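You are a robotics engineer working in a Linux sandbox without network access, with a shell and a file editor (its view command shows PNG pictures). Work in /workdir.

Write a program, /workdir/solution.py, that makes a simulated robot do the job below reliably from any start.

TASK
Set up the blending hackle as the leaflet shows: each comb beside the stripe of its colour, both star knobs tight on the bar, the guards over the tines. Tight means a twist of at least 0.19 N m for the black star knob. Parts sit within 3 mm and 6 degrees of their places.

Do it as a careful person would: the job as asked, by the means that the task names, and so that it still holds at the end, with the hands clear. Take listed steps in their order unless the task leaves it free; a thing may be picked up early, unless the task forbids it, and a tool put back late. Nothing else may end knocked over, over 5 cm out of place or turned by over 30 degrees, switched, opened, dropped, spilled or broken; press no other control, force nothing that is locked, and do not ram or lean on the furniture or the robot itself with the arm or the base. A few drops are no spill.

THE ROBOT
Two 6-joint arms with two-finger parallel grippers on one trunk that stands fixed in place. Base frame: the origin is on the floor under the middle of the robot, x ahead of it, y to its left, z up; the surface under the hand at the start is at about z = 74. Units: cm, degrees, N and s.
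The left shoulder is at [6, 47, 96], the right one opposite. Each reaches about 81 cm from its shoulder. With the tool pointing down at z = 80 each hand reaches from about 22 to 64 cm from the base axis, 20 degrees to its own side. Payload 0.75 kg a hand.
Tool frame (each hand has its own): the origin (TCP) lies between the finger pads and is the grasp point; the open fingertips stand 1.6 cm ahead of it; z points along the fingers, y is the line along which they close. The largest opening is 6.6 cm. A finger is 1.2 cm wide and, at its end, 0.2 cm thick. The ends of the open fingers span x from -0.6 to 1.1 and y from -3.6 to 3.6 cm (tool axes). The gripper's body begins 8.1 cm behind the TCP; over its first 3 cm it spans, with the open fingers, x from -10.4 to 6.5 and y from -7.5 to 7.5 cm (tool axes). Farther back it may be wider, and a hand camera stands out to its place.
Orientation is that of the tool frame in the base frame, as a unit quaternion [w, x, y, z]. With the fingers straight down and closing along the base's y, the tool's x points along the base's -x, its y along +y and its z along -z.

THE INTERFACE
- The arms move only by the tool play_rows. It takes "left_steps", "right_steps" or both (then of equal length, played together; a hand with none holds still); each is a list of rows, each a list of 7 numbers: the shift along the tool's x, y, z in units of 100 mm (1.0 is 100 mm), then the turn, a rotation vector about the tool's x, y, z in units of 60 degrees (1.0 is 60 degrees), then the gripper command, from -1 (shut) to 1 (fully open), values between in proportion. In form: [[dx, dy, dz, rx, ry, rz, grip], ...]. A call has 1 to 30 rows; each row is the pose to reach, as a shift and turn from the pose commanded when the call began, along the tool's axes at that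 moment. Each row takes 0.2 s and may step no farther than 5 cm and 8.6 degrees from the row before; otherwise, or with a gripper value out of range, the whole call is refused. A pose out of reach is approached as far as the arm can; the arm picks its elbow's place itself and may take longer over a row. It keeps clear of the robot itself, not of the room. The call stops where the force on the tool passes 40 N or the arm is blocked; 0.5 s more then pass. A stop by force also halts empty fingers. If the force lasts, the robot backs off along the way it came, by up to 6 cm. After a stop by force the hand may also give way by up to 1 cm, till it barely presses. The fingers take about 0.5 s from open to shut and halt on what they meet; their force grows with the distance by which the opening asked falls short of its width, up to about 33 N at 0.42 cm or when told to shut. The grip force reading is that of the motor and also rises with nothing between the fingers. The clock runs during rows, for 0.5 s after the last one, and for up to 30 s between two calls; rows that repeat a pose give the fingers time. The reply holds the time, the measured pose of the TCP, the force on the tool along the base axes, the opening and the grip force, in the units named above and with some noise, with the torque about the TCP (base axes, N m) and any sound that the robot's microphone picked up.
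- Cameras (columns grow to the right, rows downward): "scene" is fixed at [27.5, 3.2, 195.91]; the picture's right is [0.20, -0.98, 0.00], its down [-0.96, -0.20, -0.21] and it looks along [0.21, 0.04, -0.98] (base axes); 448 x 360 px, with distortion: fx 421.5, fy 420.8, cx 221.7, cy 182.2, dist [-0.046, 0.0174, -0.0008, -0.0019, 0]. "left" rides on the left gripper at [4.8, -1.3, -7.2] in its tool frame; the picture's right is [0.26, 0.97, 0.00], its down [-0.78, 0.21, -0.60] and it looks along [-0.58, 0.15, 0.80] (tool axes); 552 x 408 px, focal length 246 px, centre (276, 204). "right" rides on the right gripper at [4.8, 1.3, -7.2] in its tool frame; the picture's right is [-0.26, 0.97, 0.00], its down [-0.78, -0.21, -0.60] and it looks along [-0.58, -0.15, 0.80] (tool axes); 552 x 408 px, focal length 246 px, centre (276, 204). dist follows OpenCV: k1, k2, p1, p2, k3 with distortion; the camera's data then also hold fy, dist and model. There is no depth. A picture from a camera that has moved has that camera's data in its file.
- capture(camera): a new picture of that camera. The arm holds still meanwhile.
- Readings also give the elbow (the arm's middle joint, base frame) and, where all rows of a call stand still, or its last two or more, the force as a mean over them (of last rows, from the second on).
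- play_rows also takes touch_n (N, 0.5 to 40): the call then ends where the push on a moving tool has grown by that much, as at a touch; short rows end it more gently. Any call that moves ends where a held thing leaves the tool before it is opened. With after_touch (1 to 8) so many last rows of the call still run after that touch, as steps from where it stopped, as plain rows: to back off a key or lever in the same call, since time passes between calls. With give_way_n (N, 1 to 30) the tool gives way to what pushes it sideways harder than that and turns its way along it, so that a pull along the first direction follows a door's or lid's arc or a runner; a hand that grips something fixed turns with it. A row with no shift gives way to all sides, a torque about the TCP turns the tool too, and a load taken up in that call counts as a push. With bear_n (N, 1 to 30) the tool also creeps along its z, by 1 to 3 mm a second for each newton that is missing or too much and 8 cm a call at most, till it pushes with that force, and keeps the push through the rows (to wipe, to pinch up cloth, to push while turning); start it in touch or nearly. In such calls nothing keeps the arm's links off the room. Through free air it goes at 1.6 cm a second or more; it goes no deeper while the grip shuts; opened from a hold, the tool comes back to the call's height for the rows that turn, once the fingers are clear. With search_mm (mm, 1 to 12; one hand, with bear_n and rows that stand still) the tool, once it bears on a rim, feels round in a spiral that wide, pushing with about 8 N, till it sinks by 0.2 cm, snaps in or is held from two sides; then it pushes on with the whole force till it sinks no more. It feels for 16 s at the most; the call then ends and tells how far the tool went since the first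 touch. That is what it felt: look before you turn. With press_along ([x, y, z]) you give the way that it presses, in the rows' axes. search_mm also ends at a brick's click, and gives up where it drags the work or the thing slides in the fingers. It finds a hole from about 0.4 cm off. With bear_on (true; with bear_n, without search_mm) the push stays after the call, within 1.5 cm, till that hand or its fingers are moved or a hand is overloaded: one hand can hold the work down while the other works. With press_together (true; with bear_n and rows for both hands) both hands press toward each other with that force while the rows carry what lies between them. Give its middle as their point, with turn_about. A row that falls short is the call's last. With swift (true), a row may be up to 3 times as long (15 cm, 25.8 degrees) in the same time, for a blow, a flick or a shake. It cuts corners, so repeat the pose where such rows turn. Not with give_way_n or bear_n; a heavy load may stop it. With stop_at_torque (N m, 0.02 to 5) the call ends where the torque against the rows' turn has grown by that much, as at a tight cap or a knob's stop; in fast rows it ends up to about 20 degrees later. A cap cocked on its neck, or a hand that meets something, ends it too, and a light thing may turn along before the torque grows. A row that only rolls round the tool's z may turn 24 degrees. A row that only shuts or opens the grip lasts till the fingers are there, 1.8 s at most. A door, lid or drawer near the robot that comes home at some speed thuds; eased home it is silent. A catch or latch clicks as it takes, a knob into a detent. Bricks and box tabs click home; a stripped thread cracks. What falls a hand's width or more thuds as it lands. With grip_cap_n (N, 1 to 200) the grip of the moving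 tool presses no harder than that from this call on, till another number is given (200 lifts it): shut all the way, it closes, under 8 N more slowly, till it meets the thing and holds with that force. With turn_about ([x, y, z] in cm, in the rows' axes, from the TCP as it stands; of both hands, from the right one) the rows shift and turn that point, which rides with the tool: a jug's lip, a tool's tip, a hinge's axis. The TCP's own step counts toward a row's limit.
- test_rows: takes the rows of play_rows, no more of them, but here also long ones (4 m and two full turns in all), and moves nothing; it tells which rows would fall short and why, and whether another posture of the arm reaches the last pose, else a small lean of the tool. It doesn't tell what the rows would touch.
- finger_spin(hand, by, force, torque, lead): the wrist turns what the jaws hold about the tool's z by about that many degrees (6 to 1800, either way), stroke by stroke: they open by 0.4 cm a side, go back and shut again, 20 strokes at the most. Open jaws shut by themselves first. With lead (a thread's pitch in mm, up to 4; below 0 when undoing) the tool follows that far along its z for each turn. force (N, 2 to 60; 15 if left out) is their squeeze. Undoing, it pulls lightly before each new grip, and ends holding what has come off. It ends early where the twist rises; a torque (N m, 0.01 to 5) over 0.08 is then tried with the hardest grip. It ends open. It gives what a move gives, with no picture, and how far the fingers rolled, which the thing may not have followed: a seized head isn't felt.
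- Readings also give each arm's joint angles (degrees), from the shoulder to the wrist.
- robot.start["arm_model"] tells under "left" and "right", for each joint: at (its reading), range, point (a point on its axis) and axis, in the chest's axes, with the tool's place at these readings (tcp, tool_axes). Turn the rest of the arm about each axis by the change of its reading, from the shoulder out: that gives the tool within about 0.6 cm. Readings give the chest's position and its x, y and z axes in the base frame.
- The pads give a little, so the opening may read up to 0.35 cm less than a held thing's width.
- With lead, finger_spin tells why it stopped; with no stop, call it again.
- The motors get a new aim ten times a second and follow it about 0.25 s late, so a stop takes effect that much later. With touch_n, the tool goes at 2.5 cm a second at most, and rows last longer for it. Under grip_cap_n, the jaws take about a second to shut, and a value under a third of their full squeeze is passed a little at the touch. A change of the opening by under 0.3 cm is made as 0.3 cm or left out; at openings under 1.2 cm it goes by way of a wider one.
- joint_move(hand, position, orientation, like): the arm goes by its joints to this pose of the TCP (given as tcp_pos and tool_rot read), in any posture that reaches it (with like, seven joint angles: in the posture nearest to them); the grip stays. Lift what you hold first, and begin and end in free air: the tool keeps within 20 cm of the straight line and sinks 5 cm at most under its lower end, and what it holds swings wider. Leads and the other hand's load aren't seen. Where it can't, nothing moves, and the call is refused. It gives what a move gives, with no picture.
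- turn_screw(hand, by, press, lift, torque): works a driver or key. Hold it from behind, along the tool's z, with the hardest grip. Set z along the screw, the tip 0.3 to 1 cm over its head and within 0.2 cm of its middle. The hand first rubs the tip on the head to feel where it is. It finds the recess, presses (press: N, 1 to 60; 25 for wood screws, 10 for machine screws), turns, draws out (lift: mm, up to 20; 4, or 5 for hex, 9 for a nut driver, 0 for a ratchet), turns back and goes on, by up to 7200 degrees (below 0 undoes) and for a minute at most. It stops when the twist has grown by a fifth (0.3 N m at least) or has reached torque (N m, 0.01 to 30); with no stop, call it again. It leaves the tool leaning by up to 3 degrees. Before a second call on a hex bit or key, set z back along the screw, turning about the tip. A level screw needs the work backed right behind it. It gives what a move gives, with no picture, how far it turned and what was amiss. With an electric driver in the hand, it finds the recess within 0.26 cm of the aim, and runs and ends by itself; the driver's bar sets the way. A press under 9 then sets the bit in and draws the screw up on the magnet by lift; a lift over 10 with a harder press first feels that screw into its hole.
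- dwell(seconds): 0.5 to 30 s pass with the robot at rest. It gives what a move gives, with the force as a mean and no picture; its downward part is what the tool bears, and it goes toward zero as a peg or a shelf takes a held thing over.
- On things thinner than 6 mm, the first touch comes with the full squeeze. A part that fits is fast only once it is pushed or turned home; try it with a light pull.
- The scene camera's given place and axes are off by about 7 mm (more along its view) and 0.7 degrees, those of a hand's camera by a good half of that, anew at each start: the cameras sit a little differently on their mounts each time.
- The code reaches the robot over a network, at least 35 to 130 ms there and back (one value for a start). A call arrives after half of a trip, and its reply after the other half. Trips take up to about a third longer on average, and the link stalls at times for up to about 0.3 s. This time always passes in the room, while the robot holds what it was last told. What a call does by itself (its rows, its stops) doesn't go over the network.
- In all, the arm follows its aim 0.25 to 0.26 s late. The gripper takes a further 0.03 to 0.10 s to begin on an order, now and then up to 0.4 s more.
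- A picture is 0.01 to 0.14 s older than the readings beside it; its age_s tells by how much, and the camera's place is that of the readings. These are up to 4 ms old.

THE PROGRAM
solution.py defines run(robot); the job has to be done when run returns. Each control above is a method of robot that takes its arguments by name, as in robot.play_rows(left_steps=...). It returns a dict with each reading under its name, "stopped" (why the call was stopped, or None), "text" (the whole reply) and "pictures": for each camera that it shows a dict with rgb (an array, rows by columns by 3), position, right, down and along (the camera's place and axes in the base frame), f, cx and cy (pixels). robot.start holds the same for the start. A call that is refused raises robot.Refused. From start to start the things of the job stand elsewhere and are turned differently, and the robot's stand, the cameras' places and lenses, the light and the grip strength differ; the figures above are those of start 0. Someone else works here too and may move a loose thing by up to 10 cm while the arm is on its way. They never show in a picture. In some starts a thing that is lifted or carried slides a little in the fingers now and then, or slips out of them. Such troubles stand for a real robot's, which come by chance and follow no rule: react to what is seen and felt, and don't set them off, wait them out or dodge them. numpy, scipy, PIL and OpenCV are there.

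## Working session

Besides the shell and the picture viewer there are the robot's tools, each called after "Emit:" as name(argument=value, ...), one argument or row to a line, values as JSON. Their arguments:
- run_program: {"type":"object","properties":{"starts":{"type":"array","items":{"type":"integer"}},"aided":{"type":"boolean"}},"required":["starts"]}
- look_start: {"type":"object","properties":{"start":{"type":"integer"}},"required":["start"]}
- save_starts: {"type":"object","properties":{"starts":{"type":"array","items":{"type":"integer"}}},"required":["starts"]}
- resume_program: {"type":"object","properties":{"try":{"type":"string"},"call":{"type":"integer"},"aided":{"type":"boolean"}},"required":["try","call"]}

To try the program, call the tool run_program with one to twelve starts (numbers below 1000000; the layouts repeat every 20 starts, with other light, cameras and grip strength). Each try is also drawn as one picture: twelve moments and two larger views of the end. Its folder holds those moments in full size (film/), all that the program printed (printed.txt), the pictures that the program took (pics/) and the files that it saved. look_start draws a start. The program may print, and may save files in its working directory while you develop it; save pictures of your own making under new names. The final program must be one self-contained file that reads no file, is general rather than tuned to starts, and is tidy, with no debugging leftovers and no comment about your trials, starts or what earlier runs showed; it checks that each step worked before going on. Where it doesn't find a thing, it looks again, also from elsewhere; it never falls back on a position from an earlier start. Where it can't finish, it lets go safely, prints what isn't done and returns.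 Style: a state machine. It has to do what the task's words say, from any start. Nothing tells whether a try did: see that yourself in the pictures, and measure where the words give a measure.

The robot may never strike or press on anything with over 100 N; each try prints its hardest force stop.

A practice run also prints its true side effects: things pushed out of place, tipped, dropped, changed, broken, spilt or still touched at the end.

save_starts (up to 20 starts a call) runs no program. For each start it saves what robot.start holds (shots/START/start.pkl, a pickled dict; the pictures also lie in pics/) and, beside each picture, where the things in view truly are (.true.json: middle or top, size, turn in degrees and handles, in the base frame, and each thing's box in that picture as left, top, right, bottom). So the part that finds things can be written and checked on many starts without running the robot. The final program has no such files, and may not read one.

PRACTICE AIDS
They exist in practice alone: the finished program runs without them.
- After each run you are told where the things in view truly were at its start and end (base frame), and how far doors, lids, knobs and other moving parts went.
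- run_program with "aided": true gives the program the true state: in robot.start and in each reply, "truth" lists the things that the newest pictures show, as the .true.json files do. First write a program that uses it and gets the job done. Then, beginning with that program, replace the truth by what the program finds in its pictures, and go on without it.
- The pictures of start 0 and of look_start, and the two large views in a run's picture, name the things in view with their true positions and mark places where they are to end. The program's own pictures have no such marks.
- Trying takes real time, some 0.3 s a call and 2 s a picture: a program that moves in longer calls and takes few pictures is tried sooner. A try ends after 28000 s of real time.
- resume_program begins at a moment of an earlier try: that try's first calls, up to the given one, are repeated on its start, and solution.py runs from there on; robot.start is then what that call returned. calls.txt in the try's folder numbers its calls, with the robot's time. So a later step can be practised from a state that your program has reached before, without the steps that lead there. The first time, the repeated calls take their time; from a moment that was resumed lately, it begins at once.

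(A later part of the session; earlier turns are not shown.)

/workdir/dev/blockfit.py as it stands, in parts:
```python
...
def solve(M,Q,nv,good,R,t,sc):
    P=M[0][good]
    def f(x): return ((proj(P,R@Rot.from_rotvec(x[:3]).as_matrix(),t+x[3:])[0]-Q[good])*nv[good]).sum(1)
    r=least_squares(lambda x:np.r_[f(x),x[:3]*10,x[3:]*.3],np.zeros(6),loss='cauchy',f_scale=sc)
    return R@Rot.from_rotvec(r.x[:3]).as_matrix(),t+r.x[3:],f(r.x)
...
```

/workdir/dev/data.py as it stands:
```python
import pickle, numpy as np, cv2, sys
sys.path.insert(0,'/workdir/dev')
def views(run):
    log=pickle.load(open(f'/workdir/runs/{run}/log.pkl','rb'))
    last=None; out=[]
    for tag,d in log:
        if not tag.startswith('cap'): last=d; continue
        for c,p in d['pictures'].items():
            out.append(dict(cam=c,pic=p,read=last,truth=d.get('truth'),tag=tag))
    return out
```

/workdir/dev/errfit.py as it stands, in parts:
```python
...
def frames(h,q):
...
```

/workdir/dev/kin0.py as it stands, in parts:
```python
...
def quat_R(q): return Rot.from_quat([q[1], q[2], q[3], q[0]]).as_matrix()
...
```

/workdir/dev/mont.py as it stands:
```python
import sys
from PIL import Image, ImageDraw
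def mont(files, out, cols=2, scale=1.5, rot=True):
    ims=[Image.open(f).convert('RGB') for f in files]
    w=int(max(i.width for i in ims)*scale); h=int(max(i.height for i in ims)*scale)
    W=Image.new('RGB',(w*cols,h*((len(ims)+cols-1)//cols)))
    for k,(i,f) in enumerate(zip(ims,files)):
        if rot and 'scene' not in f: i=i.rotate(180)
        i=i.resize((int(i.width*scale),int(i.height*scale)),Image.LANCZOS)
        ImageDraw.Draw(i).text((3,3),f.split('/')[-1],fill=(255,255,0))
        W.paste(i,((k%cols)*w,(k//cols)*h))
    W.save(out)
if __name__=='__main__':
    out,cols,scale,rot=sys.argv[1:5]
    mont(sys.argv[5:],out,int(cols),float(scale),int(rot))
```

Emit:
run_program(
  starts=[0,8],
)

```text
start 0: the program ran to its end; ended at 193 s after 140 calls; force stops 0; side effects: none; picture: runs/006_start0/film.png
truly, at the start (base frame, cm): hackle block middle [55.4, -0.4, 76.8], turned -6.0 degrees; fine blue comb middle [67.7, 37.7, 79.2], turned 63.0 degrees; fine blue comb middle [56.2, 35.3, 79.2], turned 127.0 degrees; fine blue comb middle [43.9, 28.5, 79.2], turned -96.0 degrees; fine blue comb middle [65.0, 26.8, 79.2], turned -91.0 degrees; coarse red comb middle [62.3, 35.0, 79.2], turned -95.0 degrees; coarse red comb middle [49.0, 38.6, 79.2], turned -115.0 degrees; coarse red comb middle [49.7, 28.7, 79.2], turned 145.0 degrees; coarse red comb middle [40.4, 36.9, 79.2], turned 72.0 degrees; clamp bar middle [53.8, -22.5, 75.9], turned -8.0 degrees; tine guard middle [53.0, -28.5, 76.6], turned -8.0 degrees; tine guard middle [51.6, -32.9, 76.6], turned -8.0 degrees; black star knob middle [37.7, -40.5, 75.5], turned 33.0 degrees; black star knob middle [43.0, -37.0, 75.5], turned -30.0 degrees; hackle bar tray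 middle [52.6, -30.9, 74.6], turned -98.0 degrees
truly, at the end (base frame, cm): hackle block middle [55.4, -0.4, 76.8], turned -6.0 degrees; fine blue comb middle [67.7, 37.7, 79.2], turned 63.0 degrees; fine blue comb middle [56.2, 35.3, 79.2], turned 127.0 degrees; fine blue comb middle [43.9, 28.5, 79.2], turned -96.0 degrees; fine blue comb middle [65.0, 26.8, 79.2], turned -91.0 degrees; coarse red comb middle [62.3, 35.0, 79.2], turned -95.0 degrees; coarse red comb middle [49.0, 38.6, 79.2], turned -115.0 degrees; coarse red comb middle [49.7, 28.7, 79.2], turned 145.0 degrees; coarse red comb middle [40.4, 36.9, 79.2], turned 72.0 degrees; clamp bar middle [53.8, -22.5, 75.9], turned -8.0 degrees; tine guard middle [53.0, -28.5, 76.6], turned -8.0 degrees; tine guard middle [51.6, -32.9, 76.6], turned -8.0 degrees; black star knob middle [37.7, -40.5, 75.5], turned 33.0 degrees; black star knob middle [43.0, -37.0, 75.5], turned -30.0 degrees; hackle bar tray middle [52.6, -30.9, 74.6], turned -98.0 degrees

start 8: the program ran to its end; ended at 185 s after 140 calls; force stops 0; side effects: none; picture: runs/006_start8/film.png
truly, at the start (base frame, cm): hackle block middle [53.6, -5.8, 76.8], turned 3.0 degrees; fine blue comb middle [67.8, 33.2, 79.2], turned -132.0 degrees; fine blue comb middle [49.4, 28.3, 79.2], turned -177.0 degrees; fine blue comb middle [39.5, 18.9, 79.2], turned -71.0 degrees; fine blue comb middle [60.4, 20.8, 79.2], turned -140.0 degrees; coarse red comb middle [65.8, 28.8, 79.2], turned -173.0 degrees; coarse red comb middle [57.6, 32.4, 79.2], turned -45.0 degrees; coarse red comb middle [52.7, 22.8, 79.2], turned -146.0 degrees; coarse red comb middle [37.9, 31.3, 79.2], turned 80.0 degrees; clamp bar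 middle [53.3, -20.9, 75.9], turned -13.0 degrees; tine guard middle [56.6, -31.0, 76.6], turned -3.0 degrees; tine guard middle [56.3, -36.5, 76.6], turned -3.0 degrees; black star knob middle [42.5, -44.0, 75.5], turned -92.0 degrees; black star knob middle [50.9, -44.5, 75.5], turned -99.0 degrees
truly, at the end (base frame, cm): hackle block middle [53.6, -5.8, 76.8], turned 3.0 degrees; fine blue comb middle [67.8, 33.2, 79.2], turned -132.0 degrees; fine blue comb middle [49.4, 28.3, 79.2], turned -177.0 degrees; fine blue comb middle [39.5, 18.9, 79.2], turned -71.0 degrees; fine blue comb middle [60.4, 20.8, 79.2], turned -140.0 degrees; coarse red comb middle [65.8, 28.8, 79.2], turned -173.0 degrees; coarse red comb middle [57.6, 32.4, 79.2], turned -45.0 degrees; coarse red comb middle [52.7, 22.8, 79.2], turned -146.0 degrees; coarse red comb middle [37.9, 31.3, 79.2], turned 80.0 degrees; clamp bar middle [53.3, -20.9, 75.9], turned -13.0 degrees; tine guard middle [56.6, -31.0, 76.6], turned -3.0 degrees; tine guard middle [56.3, -36.5, 76.6], turned -3.0 degrees; hackle comb tray middle [52.8, 27.8, 74.6], turned -96.0 degrees; hackle bar tray middle [56.4, -33.5, 74.6], turned -93.0 degrees
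```

```bash
cd /workdir; grep -E "^(JM|grip)" runs/006_start0/log.txt; cat > tmp/t.py <<'EOF'
import sys; sys.path.insert(0,'dev')
from errfit import frames
from kin0 import *
import pickle
np.set_printoptions(linewidth=200,suppress=True,precision=2)
I=[0,1,3,4,5,6]
for run in('006_start0','006_start8'):
  out=pickle.load(open(f'runs/{run}/out.pkl','rb'))
  for h in('right','left'):
    O=[o for o in out if o[0]==h]; print(run,h)
    tau=np.array([frames(h,o[1])[1] for o in O]); e=np.array([(o[3]-o[1])[I] for o in O]); d=np.array([o[2][I] for o in O])
    if h=='left': tau*=[-1,1,1,-1,1,-1]
    for j in range(6):
        A=np.c_[np.ones(len(O)),tau[:,j],-d[:,j],-d[:,j]*abs(tau[:,j])]
        x=np.linalg.solve(A.T@A+np.diag([0,1e-4,0,1e-2]),A.T@e[:,j]); print('  j',j,'c,tau,fr,fr*tau',x,'rms %.2f'%(e[:,j]-A@x).std(),'tau range',tau[:,j].min().round(2),tau[:,j].max().round(2),'half width %.2f'%(-(e[:,j]*d[:,j]).mean()))
EOF
python3 tmp/t.py; P=runs/006_start0/pics; ls $P/*.png | tail -15 | xargs -n1 basename | xargs;  python3 dev/mont.py tmp/a.png 2 1.5 1 $(ls $P/*_right.png | tail -4)
```

```text
JM right [ 0.14395478  1.62232689  0.         -0.22769425 -0.1         0.30536736
JM left [-0.25604522  1.52232689  0.         -0.22769425  0.          0.50536736
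JM right [-0.05604522  0.12232689  0.          0.87230575 -0.1        -0.19463264
JM left [ 0.04395478  1.42232689  0.          0.67230575  0.1        -0.09463264
grip 0.5 5.0 0.0
grip 0 3.3 0.1
grip -0.5 1.7 0.1
grip -0.75 0.8 0.1
grip -0.9 0.38 0.2
grip -1 0.0 26.1
006_start0 right
  j 0 c,tau,fr,fr*tau [0.07 0.   0.13 0.  ] rms 0.19 tau range 0.0 0.0 half width 0.13
  j 1 c,tau,fr,fr*tau [0.27 0.14 0.2  0.1 ] rms 0.19 tau range 3.11 7.25 half width 0.75
  j 2 c,tau,fr,fr*tau [-0.69  0.32 -0.57  0.32] rms 0.28 tau range 2.86 3.42 half width 0.45
  j 3 c,tau,fr,fr*tau [-0.    0.43  0.11  0.22] rms 0.15 tau range -0.42 0.23 half width 0.16
  j 4 c,tau,fr,fr*tau [ 0.    0.17  0.23 -0.14] rms 0.22 tau range -0.17 0.37 half width 0.21
  j 5 c,tau,fr,fr*tau [-0.03  0.    0.19 -0.  ] rms 0.29 tau range -0.0 0.0 half width 0.19
006_start0 left
  j 0 c,tau,fr,fr*tau [0.01 0.   0.04 0.  ] rms 0.18 tau range -0.0 -0.0 half width 0.04
  j 1 c,tau,fr,fr*tau [-0.15  0.19  0.24  0.09] rms 0.16 tau range 3.15 7.9 half width 0.74
  j 2 c,tau,fr,fr*tau [ 1.04 -0.2   0.8  -0.12] rms 0.28 tau range 2.74 3.71 half width 0.42
  j 3 c,tau,fr,fr*tau [-0.04  0.52  0.1   0.24] rms 0.15 tau range -0.33 0.33 half width 0.14
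  j 4 c,tau,fr,fr*tau [ 0.11  0.18  0.26 -0.07] rms 0.28 tau range -0.15 0.43 half width 0.24
  j 5 c,tau,fr,fr*tau [-0.07  0.    0.18 -0.  ] rms 0.24 tau range -0.0 0.0 half width 0.18
006_start8 right
  j 0 c,tau,fr,fr*tau [-0.04  0.    0.05  0.  ] rms 0.17 tau range 0.0 0.0 half width 0.05
  j 1 c,tau,fr,fr*tau [0.13 0.14 0.08 0.12] rms 0.19 tau range 3.11 7.25 half width 0.71
  j 2 c,tau,fr,fr*tau [-1.13  0.51  0.46 -0.02] rms 0.21 tau range 2.86 3.42 half width 0.41
  j 3 c,tau,fr,fr*tau [0.05 0.7  0.05 0.44] rms 0.14 tau range -0.42 0.23 half width 0.15
  j 4 c,tau,fr,fr*tau [-0.    0.33  0.31 -0.07] rms 0.18 tau range -0.17 0.37 half width 0.30
  j 5 c,tau,fr,fr*tau [-0.06  0.    0.18  0.  ] rms 0.25 tau range -0.0 0.0 half width 0.18
006_start8 left
  j 0 c,tau,fr,fr*tau [-0.    0.    0.09  0.  ] rms 0.15 tau range -0.0 -0.0 half width 0.09
  j 1 c,tau,fr,fr*tau [0.47 0.1  0.24 0.08] rms 0.22 tau range 3.15 7.9 half width 0.69
  j 2 c,tau,fr,fr*tau [-0.87  0.38  0.2   0.07] rms 0.33 tau range 2.74 3.71 half width 0.43
  j 3 c,tau,fr,fr*tau [-0.    0.43  0.15  0.14] rms 0.11 tau range -0.33 0.33 half width 0.17
  j 4 c,tau,fr,fr*tau [0.   0.25 0.09 0.24] rms 0.27 tau range -0.15 0.43 half width 0.14
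  j 5 c,tau,fr,fr*tau [-0.08 -0.    0.1  -0.  ] rms 0.22 tau range -0.0 0.0 half width 0.10
000_right.png 000_scene.png 146_right.png 147_left.png 149_right.png 150_left.png 152_right.png 154_right.png 155_left.png 158_left.png 160_left.png 162_left.png 164_left.png 166_left.png 168_left.png
```

View /workdir/tmp/a.png

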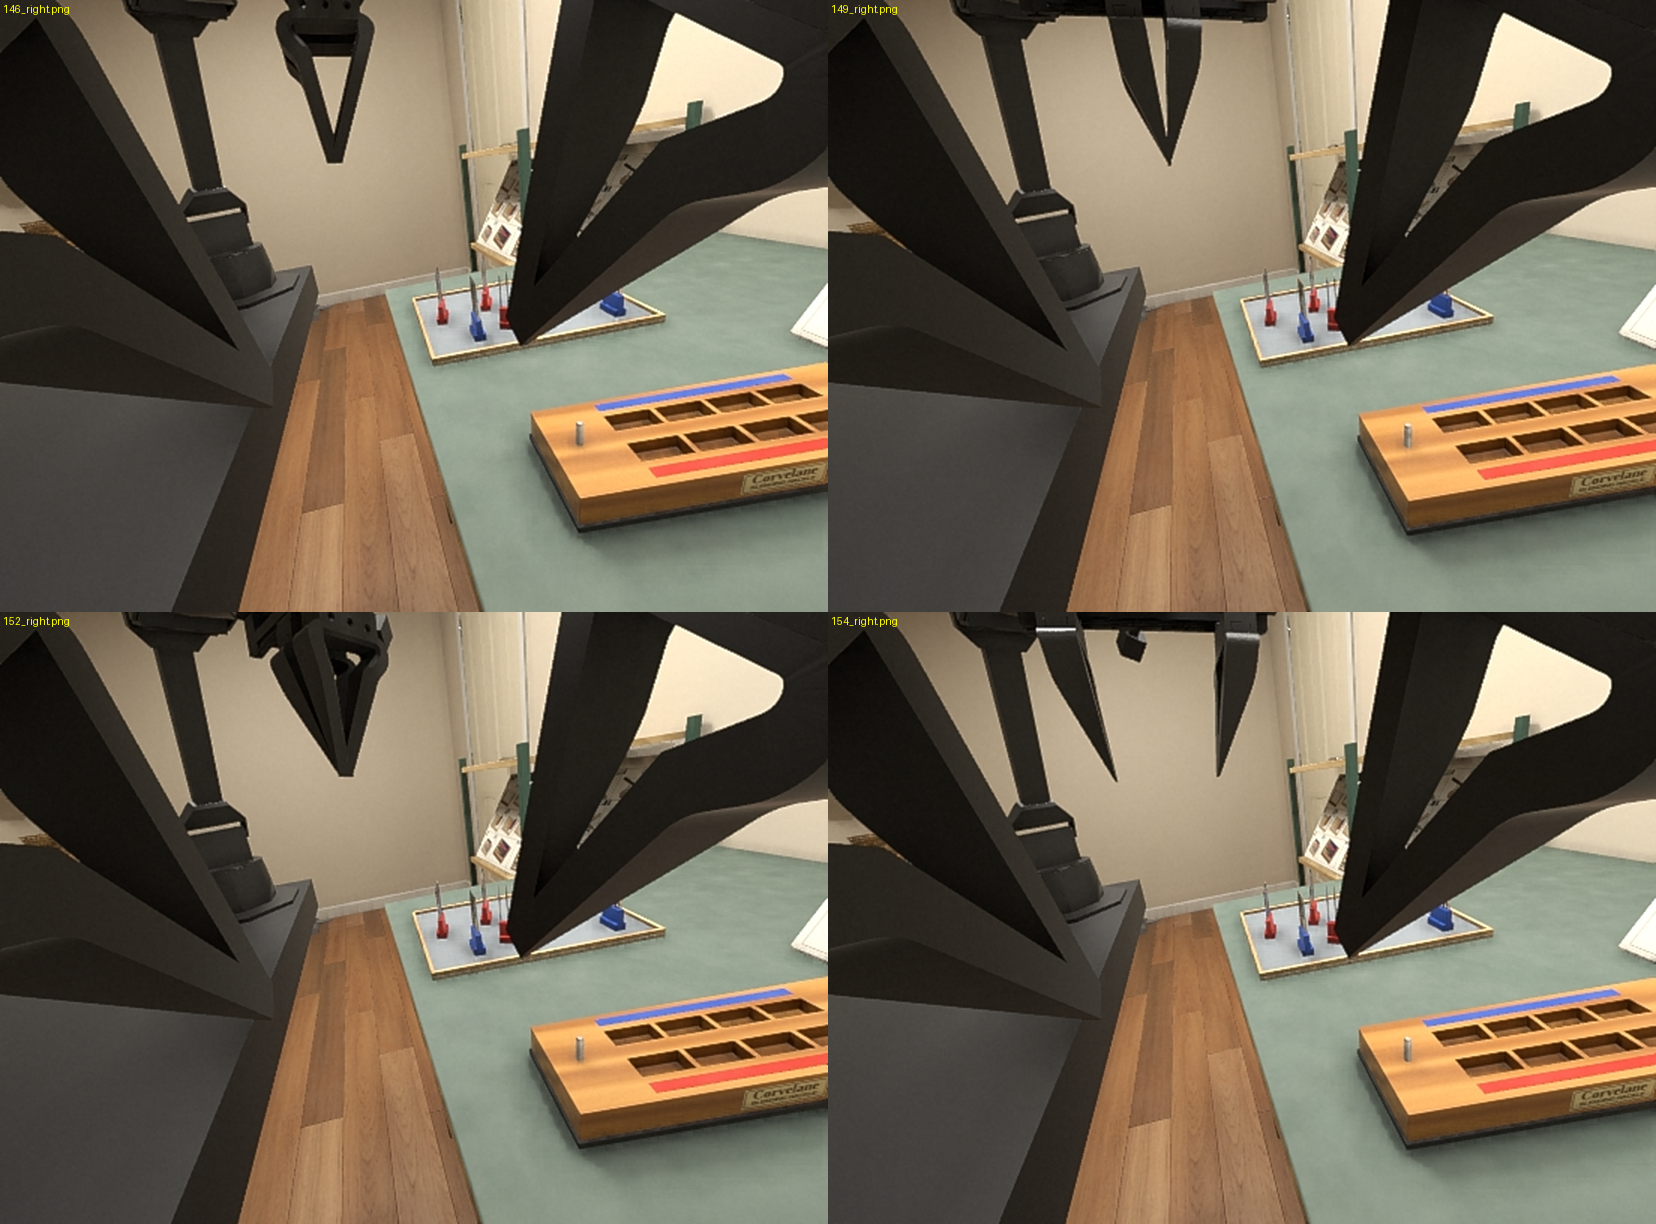

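```bash
cd /workdir; cat > tmp/t.py <<'EOF'
import sys; sys.path.insert(0,'dev')
from data import *
from kin0 import *
V=[v for v in views('006_start0') if v['cam']=='right']
outs=[]
for k,ax in((0,0),(1,1),(3,1)):
    v=V[k];p=v['pic']; R=np.array([p['right'],p['down'],p['along']]); s=45
    Rt=quat_R(v['read']['left_tool_rot']); pt=np.array(v['read']['left_tcp_pos'])
    A,Z=np.meshgrid(np.arange(-6.5,6.5,1/s) if k<3 else np.arange(-9,9,1/s),np.arange(-11,4,1/s))
    P=np.zeros(A.shape+(3,)); P[...,ax]=A; P[...,2]=Z
    C=(P@Rt.T+pt-p['position'])@R.T
    u=(246*C[...,0]/C[...,2]+276).astype('f'); w=(246*C[...,1]/C[...,2]+204).astype('f')
    im=cv2.remap(p['rgb'],u,w,cv2.INTER_CUBIC); im=(255*(im/255)**.55).astype('u1')
    for x in range(im.shape[1]//2%s,im.shape[1],s): im[:,x]=(255,0,0) if x==im.shape[1]//2 else im[:,x]*0.7
    for y in range(0,im.shape[0],s): im[y]=(255,0,0) if y==11*s else im[y]*0.7
    outs.append(im)
cv2.imwrite('tmp/a.png',np.hstack(outs)[...,::-1])
EOF
python3 tmp/t.py
```

```text
(no output)
```

View /workdir/tmp/a.png

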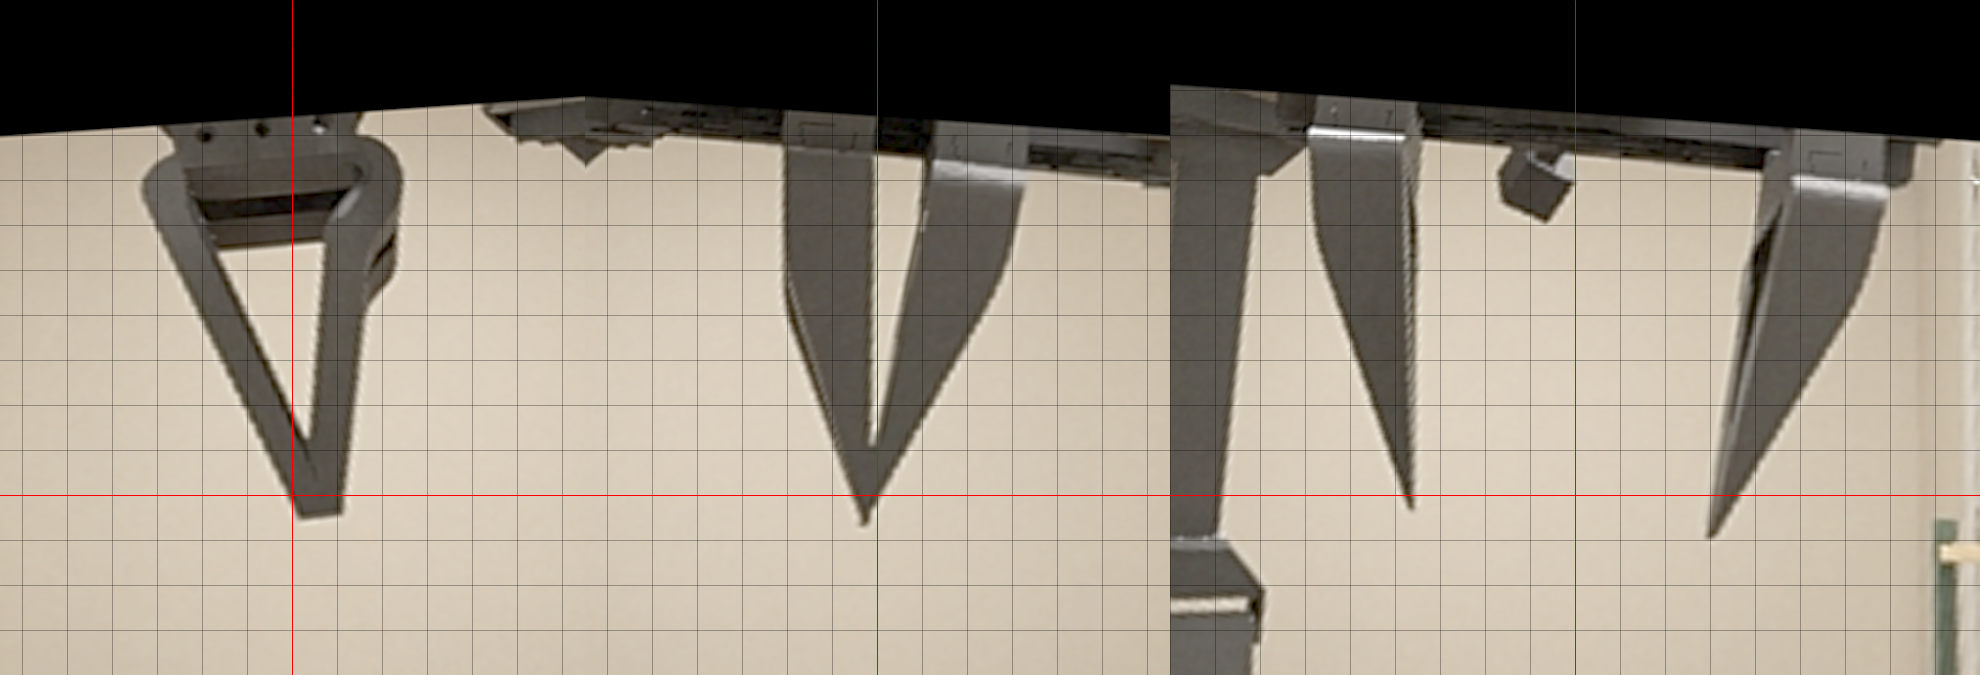

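```bash
mkdir -p /workdir/src && cd /workdir
cat > src/10_geometry.py <<'EOF'
import itertools

import cv2
import numpy as np
from scipy.spatial import ConvexHull
from scipy.spatial.transform import Rotation

# ------------------------------------------------------------------ geometry (cm, degrees)


def shift(x=0.0, y=0.0, z=0.0):
    pose = np.eye(4)
    pose[:3, 3] = x, y, z
    return pose


def turn(x=0.0, y=0.0, z=0.0):
    pose = np.eye(4)
    pose[:3, :3] = cv2.Rodrigues(np.radians([x, y, z]))[0]
    return pose


def frame(axes, origin):
    pose = np.eye(4)
    left, _, right = np.linalg.svd(axes)
    pose[:3, :3], pose[:3, 3] = left @ right, origin
    return pose


def inverse(pose):
    result = np.eye(4)
    result[:3, :3] = pose[:3, :3].T
    result[:3, 3] = -pose[:3, :3].T @ pose[:3, 3]
    return result


def apply(pose, points):
    return np.asarray(points, float) @ pose[:3, :3].T + pose[:3, 3]


def moved(pose, step):
    """The pose after a shift and a turn (six numbers) in its own axes."""
    return pose @ shift(*step[:3]) @ turn(*step[3:])


def difference(start, end):
    """The step that moves start to end."""
    between = inverse(start) @ end
    return np.r_[between[:3, 3], Rotation.from_matrix(between[:3, :3]).as_rotvec(degrees=True)]


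def flat(x, y, z, yaw):
    return shift(x, y, z) @ turn(z=yaw)


def yaw_of(pose):
    return np.degrees(np.arctan2(pose[1, 0], pose[0, 0]))


def tilt_of(pose):
    return np.degrees(np.arccos(np.clip(pose[2, 2], -1, 1)))


def wrap(angle, period=360.0):
    return (angle + period / 2) % period - period / 2


def unit(vectors):
    return vectors / np.maximum(np.linalg.norm(vectors, axis=-1, keepdims=True), 1e-9)


def apart(a, b):
    """The level distance between two poses."""
    return np.linalg.norm(a[:2, 3] - b[:2, 3])


class Convex:
    """A convex body: its corners, its planes and its edges with their two faces."""

    def __init__(self, corners):
        self.corners = np.array(corners, float)
        hull = ConvexHull(self.corners)
        self.planes = np.unique(hull.equations.round(6), axis=0)
        edges = []
        for i, neighbours in enumerate(hull.neighbors):
            for j in neighbours:
                a, b = hull.equations[i, :3], hull.equations[j, :3]
                if j > i and a @ b < 0.9999:
                    ends = np.intersect1d(hull.simplices[i], hull.simplices[j])
                    edges.append([*self.corners[ends], a, b])
        self.edges = np.array(edges)

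    def pierce(self, eye, points):
        """Where the rays from the eye (0) through the points (1) enter and leave."""
        rate = (points - eye) @ self.planes[:, :3].T
        rate[np.abs(rate) < 1e-9] = 1e-9
        at = -(self.planes[:, :3] @ eye + self.planes[:, 3]) / rate
        return np.where(rate < 0, at, -np.inf).max(1), np.where(rate > 0, at, np.inf).min(1)

    def distance(self, points):
        """About how far the points lie outside (below zero: inside)."""
        return (points @ self.planes[:, :3].T + self.planes[:, 3]).max(1)


def box(length, width, bottom, top, x=0.0, y=0.0):
    return Convex(list(itertools.product((x - length / 2, x + length / 2),
                                         (y - width / 2, y + width / 2), (bottom, top))))


def ring(radius, z, count, phase=0.0, x=0.0, y=0.0):
    angle = np.radians(phase + np.arange(count) * 360 / count)
    return np.c_[x + radius * np.cos(angle), y + radius * np.sin(angle), np.full(count, z)]


def prism(radius, bottom, top, count, x=0.0, y=0.0):
    return Convex(np.r_[ring(radius, bottom, count, 0, x, y), ring(radius, top, count, 0, x, y)])

EOF
cat > src/20_vision.py <<'EOF'

# ------------------------------------------------------------------ pictures and edge fitting

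GREY = np.array([0.3, 0.5, 0.2])


class View:
    """A picture without distortion, its camera's pose and the bodies that may hide things in it."""

    def __init__(self, picture, pose):
        self.f, self.centre = picture["f"], np.array([picture["cx"], picture["cy"]])
        rgb = np.ascontiguousarray(picture["rgb"])
        if picture.get("dist") is not None:
            lens, ideal = (np.array([[self.f, 0, self.centre[0]], [0, fy, self.centre[1]], [0, 0, 1]])
                           for fy in (picture.get("fy", self.f), self.f))
            rgb = cv2.undistort(rgb, lens, np.array(picture["dist"], float), None, ideal)
        self.rgb = rgb.astype(np.float32)
        self.size = np.array(rgb.shape[1::-1])
        self.pose = pose
        self.screens = []

    @property
    def eye(self):
        return self.pose[:3, 3]

    def project(self, points):
        local = apply(inverse(self.pose), points)
        depth = local[..., 2:]
        return np.where(depth > 0.3, self.f * local[..., :2] / np.maximum(depth, 0.3) + self.centre, -1e4)

    def rays(self, pixels):
        pixels = (np.asarray(pixels, float) - self.centre) / self.f
        return np.concatenate([pixels, np.ones_like(pixels[..., :1])], -1) @ self.pose[:3, :3].T

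    def on_level(self, pixels, z):
        rays = self.rays(pixels)
        return self.eye + rays * (z - self.eye[2]) / np.minimum(rays[..., 2:], -1e-3)

    def inside(self, pixels, border=3):
        return ((pixels >= border) & (pixels <= self.size - 1 - border)).all(-1)

    def sample(self, image, pixels):
        maps = pixels.astype(np.float32).reshape(len(pixels), -1, 2)
        values = cv2.remap(image, maps, None, cv2.INTER_LINEAR, borderMode=cv2.BORDER_REPLICATE)
        return values.reshape(pixels.shape[:-1] + image.shape[2:])

    def shows(self, points, screens=()):
        """Which points lie in the picture with no known body before them."""
        shown = self.inside(self.project(points))
        for pose, bodies in [*self.screens, *screens]:
            back = inverse(pose)
            eye, local = apply(back, self.eye), apply(back, points)
            for body in bodies:
                enter, leave = body.pierce(eye, local)
                shown &= ~((enter < leave) & (enter < 0.995) & (leave > 0))
        return shown

    def cover(self, screens):
        """A mask of the pixels that these bodies cover."""
        mask = np.zeros(self.rgb.shape[:2], np.uint8)
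        for pose, bodies in screens:
            for body in bodies:
                pixels = self.project(apply(pose, body.corners))
                pixels = pixels[pixels[:, 0] > -1e4]
                if len(pixels) > 2:
                    hull = cv2.convexHull((pixels * 4).round().astype(np.int32))
                    cv2.fillConvexPoly(mask, hull, 1, shift=2)
        return mask > 0


def edge_rows(a, b, outward, colour, eye, signed=True, spacing=0.016):
    """Samples along an edge: point, tangent, outward way, colour weights, sign flag.

    The weighted colour falls in the outward way, or, without a sign, just changes."""
    a, b = np.asarray(a, float), np.asarray(b, float)
    length = np.linalg.norm(b - a)
    count = int(np.clip(length / (spacing * np.linalg.norm((a + b) / 2 - eye)), 1, 60) + 0.5)
    margin = min(0.12 / length, 0.25)
    along = margin + (1 - 2 * margin) * (np.arange(count) + 0.5) / count
    rest = np.r_[(b - a) / length, outward, colour, signed]
    return np.c_[a + along[:, None] * (b - a), np.tile(rest, (count, 1))]


def rectangle_rows(x, y, z, length, width, colour, eye, sign=1.0):
    corners = np.array([[1, 1, 0], [-1, 1, 0], [-1, -1, 0], [1, -1, 0]]) * [length / 2, width / 2, 0]
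    return np.vstack([edge_rows(a + [x, y, z], b + [x, y, z], sign * unit(a + b), colour, eye)
                      for a, b in zip(corners, np.roll(corners, -1, 0))])


def circle_rows(x, y, z, radius, colour, count=16, sign=1.0):
    outward = ring(1.0, 0.0, count)
    return np.c_[outward * radius + [x, y, z], np.cross([0, 0, 1], outward), sign * outward,
                 np.tile(colour, (count, 1)), np.ones(count)]


def outline_rows(bodies, eye, colour, signed=True, rounding=0.0, spacing=0.016):
    """Samples along the silhouette of a union of convex bodies with rounded edges."""
    found = [np.zeros((0, 13))]
    for body in bodies:
        for a, b, first, second in body.edges:
            if (first @ (eye - a) > 0) == (second @ (eye - a) > 0):
                continue
            outward = unit(np.cross(b - a, a - eye))
            outward *= np.sign(outward @ (first + second))
            rows = edge_rows(a, b, outward, colour, eye, signed, spacing)
            for other in bodies:
                if other is not body:
                    enter, leave = other.pierce(eye, rows[:, :3] + 0.03 * outward)
                    rows = rows[enter > leave]
            rows[:, :3] += rounding * outward
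            found.append(rows)
    return np.vstack(found)


def crease_rows(bodies, eye, colour, signed=False):
    """Samples along the visible edges between two visible faces; the upper face is the inner side."""
    found = [np.zeros((0, 13))]
    for body in bodies:
        for a, b, first, second in body.edges:
            if min(first @ unit(eye - a), second @ unit(eye - a)) < 0.12:
                continue
            outward = (second - first) * (1 if first[2] > second[2] else -1)
            rows = edge_rows(a, b, unit(outward), colour, eye, signed)
            for other in bodies:
                if other is not body:
                    enter, leave = other.pierce(eye, rows[:, :3] + 0.02 * (first + second))
                    rows = rows[(enter > leave) | (enter > 1)]
            found.append(rows)
    return np.vstack(found)


def match_edges(view, pose, rows, reach, contrast):
    """For each sample: its pixel, its normal in the picture, how far along that the edge lies, and if one does."""
    points = apply(pose, rows[:, :3])
    pixels = view.project(points)
    tangent = unit(view.project(points + 0.01 * rows[:, 3:6] @ pose[:3, :3].T) - pixels)
    normal = tangent[:, ::-1] * [-1, 1]
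    outward = view.project(points + 0.01 * rows[:, 6:9] @ pose[:3, :3].T) - pixels
    normal *= np.where((outward * normal).sum(1) < 0, -1, 1)[:, None]
    steps = np.arange(-reach - 1.0, reach + 1.01, 0.5)
    line = pixels[:, None] + steps[:, None] * normal[:, None]
    colours = sum(view.sample(view.rgb, line + side * tangent[:, None]) for side in (-1, 0, 1)) / 3
    profile = (colours * rows[:, None, 9:12]).sum(2)
    slope = profile[:, :-2] - profile[:, 2:]
    slope = np.where(rows[:, 12:] > 0, slope, np.abs(slope))
    middle, steps = slope[:, 1:-1], steps[2:-2]
    peaks = (middle >= slope[:, :-2]) & (middle > slope[:, 2:]) & (middle > contrast)
    score = peaks * np.sqrt(np.abs(middle)) * np.exp(-0.5 * (steps / (0.7 * reach + 0.5)) ** 2)
    best, each = score.argmax(1), np.arange(len(rows))
    before, peak, after = (slope[each, best + k] for k in range(3))
    offset = steps[best] + 0.25 * (before - after) / np.minimum(before - 2 * peak + after, -1e-6)
    return pixels, normal, offset, peaks[each, best]


class Fit:
    """A fitted pose, the share of the expected edge samples that agree with it, and their number."""

    def __init__(self, pose, share, count, spread):
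        self.pose, self.share, self.count, self.spread = pose, share, count, spread


def fit_pose(views, model, pose, sigma, reaches=(6, 4, 3, 2, 1.5), screens=(), prior=None, contrast=5.0):
    """Moves the pose till the model's edges lie on those of the views.

    model(eye) gives the edge samples; sigma tells how far the pose may stray from the prior, in its own axes."""
    prior = pose if prior is None else prior
    stiffness = 1 / np.asarray(sigma, float) ** 2
    for reach in reaches:
        slopes, offsets, expected = [np.zeros((0, 6))], [np.zeros(0)], 0
        for view in views:
            rows = model(apply(inverse(pose), view.eye))
            rows = rows[view.shows(apply(pose, rows[:, :3]), screens)]
            if len(rows) == 0:
                continue
            pixels, normal, offset, found = match_edges(view, pose, rows, reach, contrast)
            change = [view.project(apply(moved(pose, 1e-3 * step), rows[:, :3])) - pixels for step in np.eye(6)]
            slopes.append(np.einsum("knd,nd->nk", 1e3 * np.array(change), normal)[found])
            offsets.append(offset[found])
            expected += len(rows)
        slopes, offsets = np.vstack(slopes), np.concatenate(offsets)
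        step, strayed = np.zeros(6), difference(prior, pose)
        for scale in np.geomspace(reach, max(reach / 5, 0.35), 5):
            weight = 2 / (1 + ((offsets - slopes @ step) / scale) ** 2) ** 2 / max(scale, 1.0) ** 2
            information = slopes.T @ (slopes * weight[:, None]) + np.diag(stiffness)
            step = np.linalg.solve(information, slopes.T @ (weight * offsets) - stiffness * strayed)
        pose = moved(pose, step)
    count = int((np.abs(offsets - slopes @ step) < 0.8).sum())
    return Fit(pose, count / max(expected, 1), count, np.sqrt(np.diag(np.linalg.inv(information))))

EOF
cat > dev/tools.py <<'EOF'
import sys, glob, pickle, json
sys.path.insert(0,'/workdir/dev')
import numpy as np
np.set_printoptions(linewidth=200,suppress=True,precision=2)
def load(g, upto=99):
    for f in sorted(glob.glob('/workdir/src/[0-9]*.py')):
        if int(f.split('/')[-1][:2])<=upto: exec(compile(open(f).read(),f,'exec'),g)
def draw(g, view, items, scale=2, crop=None, rot=True, gamma=1.0):
    """items: (pose, rows or model, colour)"""
    cv2=g['cv2']
    im=cv2.resize((255*(np.clip(view.rgb,0,255)/255)**gamma).astype('u1'),None,fx=scale,fy=scale,interpolation=cv2.INTER_CUBIC)
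    allp=[]
    for it in items:
        pose,model,col=it[:3]; screens=it[3] if len(it)>3 else ()
        rows=model(g['apply'](g['inverse'](pose),view.eye)) if callable(model) else np.array(model,float)
        P=g['apply'](pose,rows[:,:3])
        if callable(model): P=P[view.shows(P,screens)]
        px=view.project(P); allp.append(px)
        for u in (px+.5)*scale-.5:
            if abs(u).max()<5000: cv2.circle(im,(int(u[0]*16),int(u[1]*16)),int(16*(1 if scale<4 else 1.5)),col,-1,cv2.LINE_AA,4)
    if crop is not None:
        if np.isscalar(crop):
            c=np.vstack(allp).mean(0) if len(np.vstack(allp)) else view.centre; crop=(c[0],c[1],crop,crop)
        w,h=int(crop[2]*scale),int(crop[3]*scale)
        im=cv2.getRectSubPix(im,(w,h),(float(round(crop[0]*scale)),float(round(crop[1]*scale))))
    return im[::-1,::-1].copy() if rot else im
def sheet(ims,cols,out='/workdir/tmp/a.png',labels=None):
    import cv2
    h=max(i.shape[0] for i in ims); w=max(i.shape[1] for i in ims)
    W=np.zeros(((len(ims)+cols-1)//cols*h,cols*w,3),'u1')
    for k,i in enumerate(ims):
        i=np.ascontiguousarray(i)
        if labels: cv2.putText(i,str(labels[k]),(3,14),0,.5,(255,255,0),1,cv2.LINE_AA)
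        W[k//cols*h:k//cols*h+i.shape[0],k%cols*w:k%cols*w+i.shape[1]]=i
    cv2.imwrite(out,W[...,::-1])
EOF
cat > tmp/t.py <<'EOF'
import sys; sys.path.insert(0,'dev')
from tools import *; load(globals(),20)
from data import views
from kin0 import quat_R
from scipy.optimize import least_squares
# finger model fit over starts
def finger(P,side,w):
    x0,hw,zt,t0,fa,fb,so,si=P
    pts=[]
    for h in(0,3.5):
        for x in(x0+hw+fa*h,x0-hw-fb*h):
            for y in(w/2+si*h,w/2+t0+so*h): pts.append([x,side*y,zt-h])
    return Convex(pts)
items=[]
for s in range(20):
    d=pickle.load(open(f'shots/{s}/start.pkl','rb'))
    for h in('left','right'): items.append(((s,h),d['pictures'][h],d))
for v in views('006_start0')[-7:]+views('006_start8')[-7:]: items.append(((int(v['pic']['position'][0]*0)+(0 if len(items)<47 else 8),'left'),v['pic'],v['read']))
def camtool(p,d,h):
    T=frame(quat_R(d[h+'_tool_rot']),d[h+'_tcp_pos']); return inverse(T)@frame(np.array([p['right'],p['down'],p['along']]).T,p['position'])
C={h:np.mean([camtool(p,d,h) for (s,hh),p,d in items[:40] if hh==h],0) for h in('left','right')}
for h in C: C[h]=frame(C[h][:3,:3],C[h][:3,3]); print(h,C[h].round(4).tolist(), np.std([camtool(p,d,h)[:3,3] for (s,hh),p,d in items[:40] if hh==h],0))
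P=np.array([.33,.47,1.55,.1,.31,.31,.42,.08])
def model(P,w):
    B=[finger(P,1,w),finger(P,-1,w)]
    def m(eye):
        r=outline_rows(B,eye,-GREY,spacing=.008); return r[r[:,2]>P[2]-3.3]
    return m
ims=[];lab=[]
for k,(key,p,d) in enumerate(items):
    v=View(p,C[key[1]]); w=d[key[1]+'_grip_width']
    f=fit_pose([v],model(P,w),np.eye(4),[.4,.4,.4,.5,.5,.5],(24,24,16,10,6,4,3,2))
    if k in(0,1,2,3,5,7,42,44,46): ims.append(draw(globals(),v,[(f.pose,model(P,w),(255,0,0))],2,(276,200,300,180),gamma=.7)); lab.append((key,round(f.share,2)))
    if k<12 or k>39: print(key,w,difference(np.eye(4),f.pose),round(f.share,2))
sheet(ims,3,labels=lab)
EOF
python3 tmp/t.py
```

```text
left [[0.2563, -0.7758, -0.5765, 4.858], [0.9666, 0.2055, 0.1531, -1.2], [-0.0003, -0.5965, 0.8026, -7.1375], [0.0, 0.0, 0.0, 1.0]] [0.02 0.01 0.01]
right [[-0.2562, -0.7756, -0.5769, 4.8651], [0.9666, -0.2054, -0.1531, 1.2634], [0.0002, -0.5969, 0.8024, -7.2234], [0.0, 0.0, 0.0, 1.0]] [0.04 0.02 0.03]
(0, 'left') 6.6 [-0.17  0.55  0.12 -0.38  0.23 -0.21] 0.62
(0, 'right') 6.6 [-0.21  0.42  0.    0.07  0.22  0.02] 0.58
(1, 'left') 6.6 [ 0.17 -0.04  0.18 -0.24  0.45 -0.08] 0.63
(1, 'right') 6.6 [-0.01  0.04 -0.24  0.07  0.57 -0.02] 0.59
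(2, 'left') 6.6 [-0.12  0.44  0.27 -0.26  0.08 -0.39] 0.52
(2, 'right') 6.6 [ 0.07 -0.24 -0.16  0.52  0.38 -0.01] 0.61
(3, 'left') 6.6 [-0.55  0.05  0.45 -0.29  0.59 -0.17] 0.65
(3, 'right') 6.6 [-0.08  0.47 -0.48  0.33  0.38  0.21] 0.58
(4, 'left') 6.61 [-0.08  0.02  0.59  0.01  0.55 -0.13] 0.62
(4, 'right') 6.61 [ 0.31 -0.14  0.3   0.62  0.89  0.22] 0.65
(5, 'left') 6.61 [ 0.45 -0.    0.13 -0.54  0.86  0.2 ] 0.61
(5, 'right') 6.61 [-0.06  0.06  0.42  0.19  0.35 -0.04] 0.61
(0, 'left') 6.6 [ 0.02  0.26 -0.64 -0.42  0.51 -0.85] 0.51
(0, 'left') 5.0 [ 0.03  0.32 -0.58 -0.04  0.86 -1.09] 0.48
(0, 'left') 3.3 [ 0.    0.41 -0.4   0.87  1.91 -1.1 ] 0.48
(0, 'left') 1.7 [-0.17  0.54 -0.09 -0.2   0.49 -1.46] 0.52
(0, 'left') 0.8 [ 0.06  0.46 -0.37  0.18  0.62 -1.12] 0.49
(0, 'left') 0.38 [-0.09  0.49 -0.08 -1.29  3.69 -0.68] 0.78
(0, 'left') 0.0 [-0.13  0.49 -0.16  1.45  1.64 -0.03] 0.53
(8, 'left') 6.58 [-0.05 -0.    0.23  0.15  1.34 -0.65] 0.49
(8, 'left') 4.99 [ 0.    0.01  0.32 -0.31  0.3   0.04] 0.62
(8, 'left') 3.3 [ 0.27 -0.17 -0.55 -0.32  0.02 -0.06] 0.5
(8, 'left') 1.69 [ 0.4  -0.16 -0.95 -0.15  0.09 -0.02] 0.5
(8, 'left') 0.78 [-0.32  0.17  1.12  0.53  0.27  1.49] 0.5
(8, 'left') 0.34 [ 0.12 -0.01  0.    0.66  0.99 -0.69] 0.55
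(8, 'left') 0.0 [ 0.14  0.06 -0.09  0.47  0.8  -0.  ] 0.24
```

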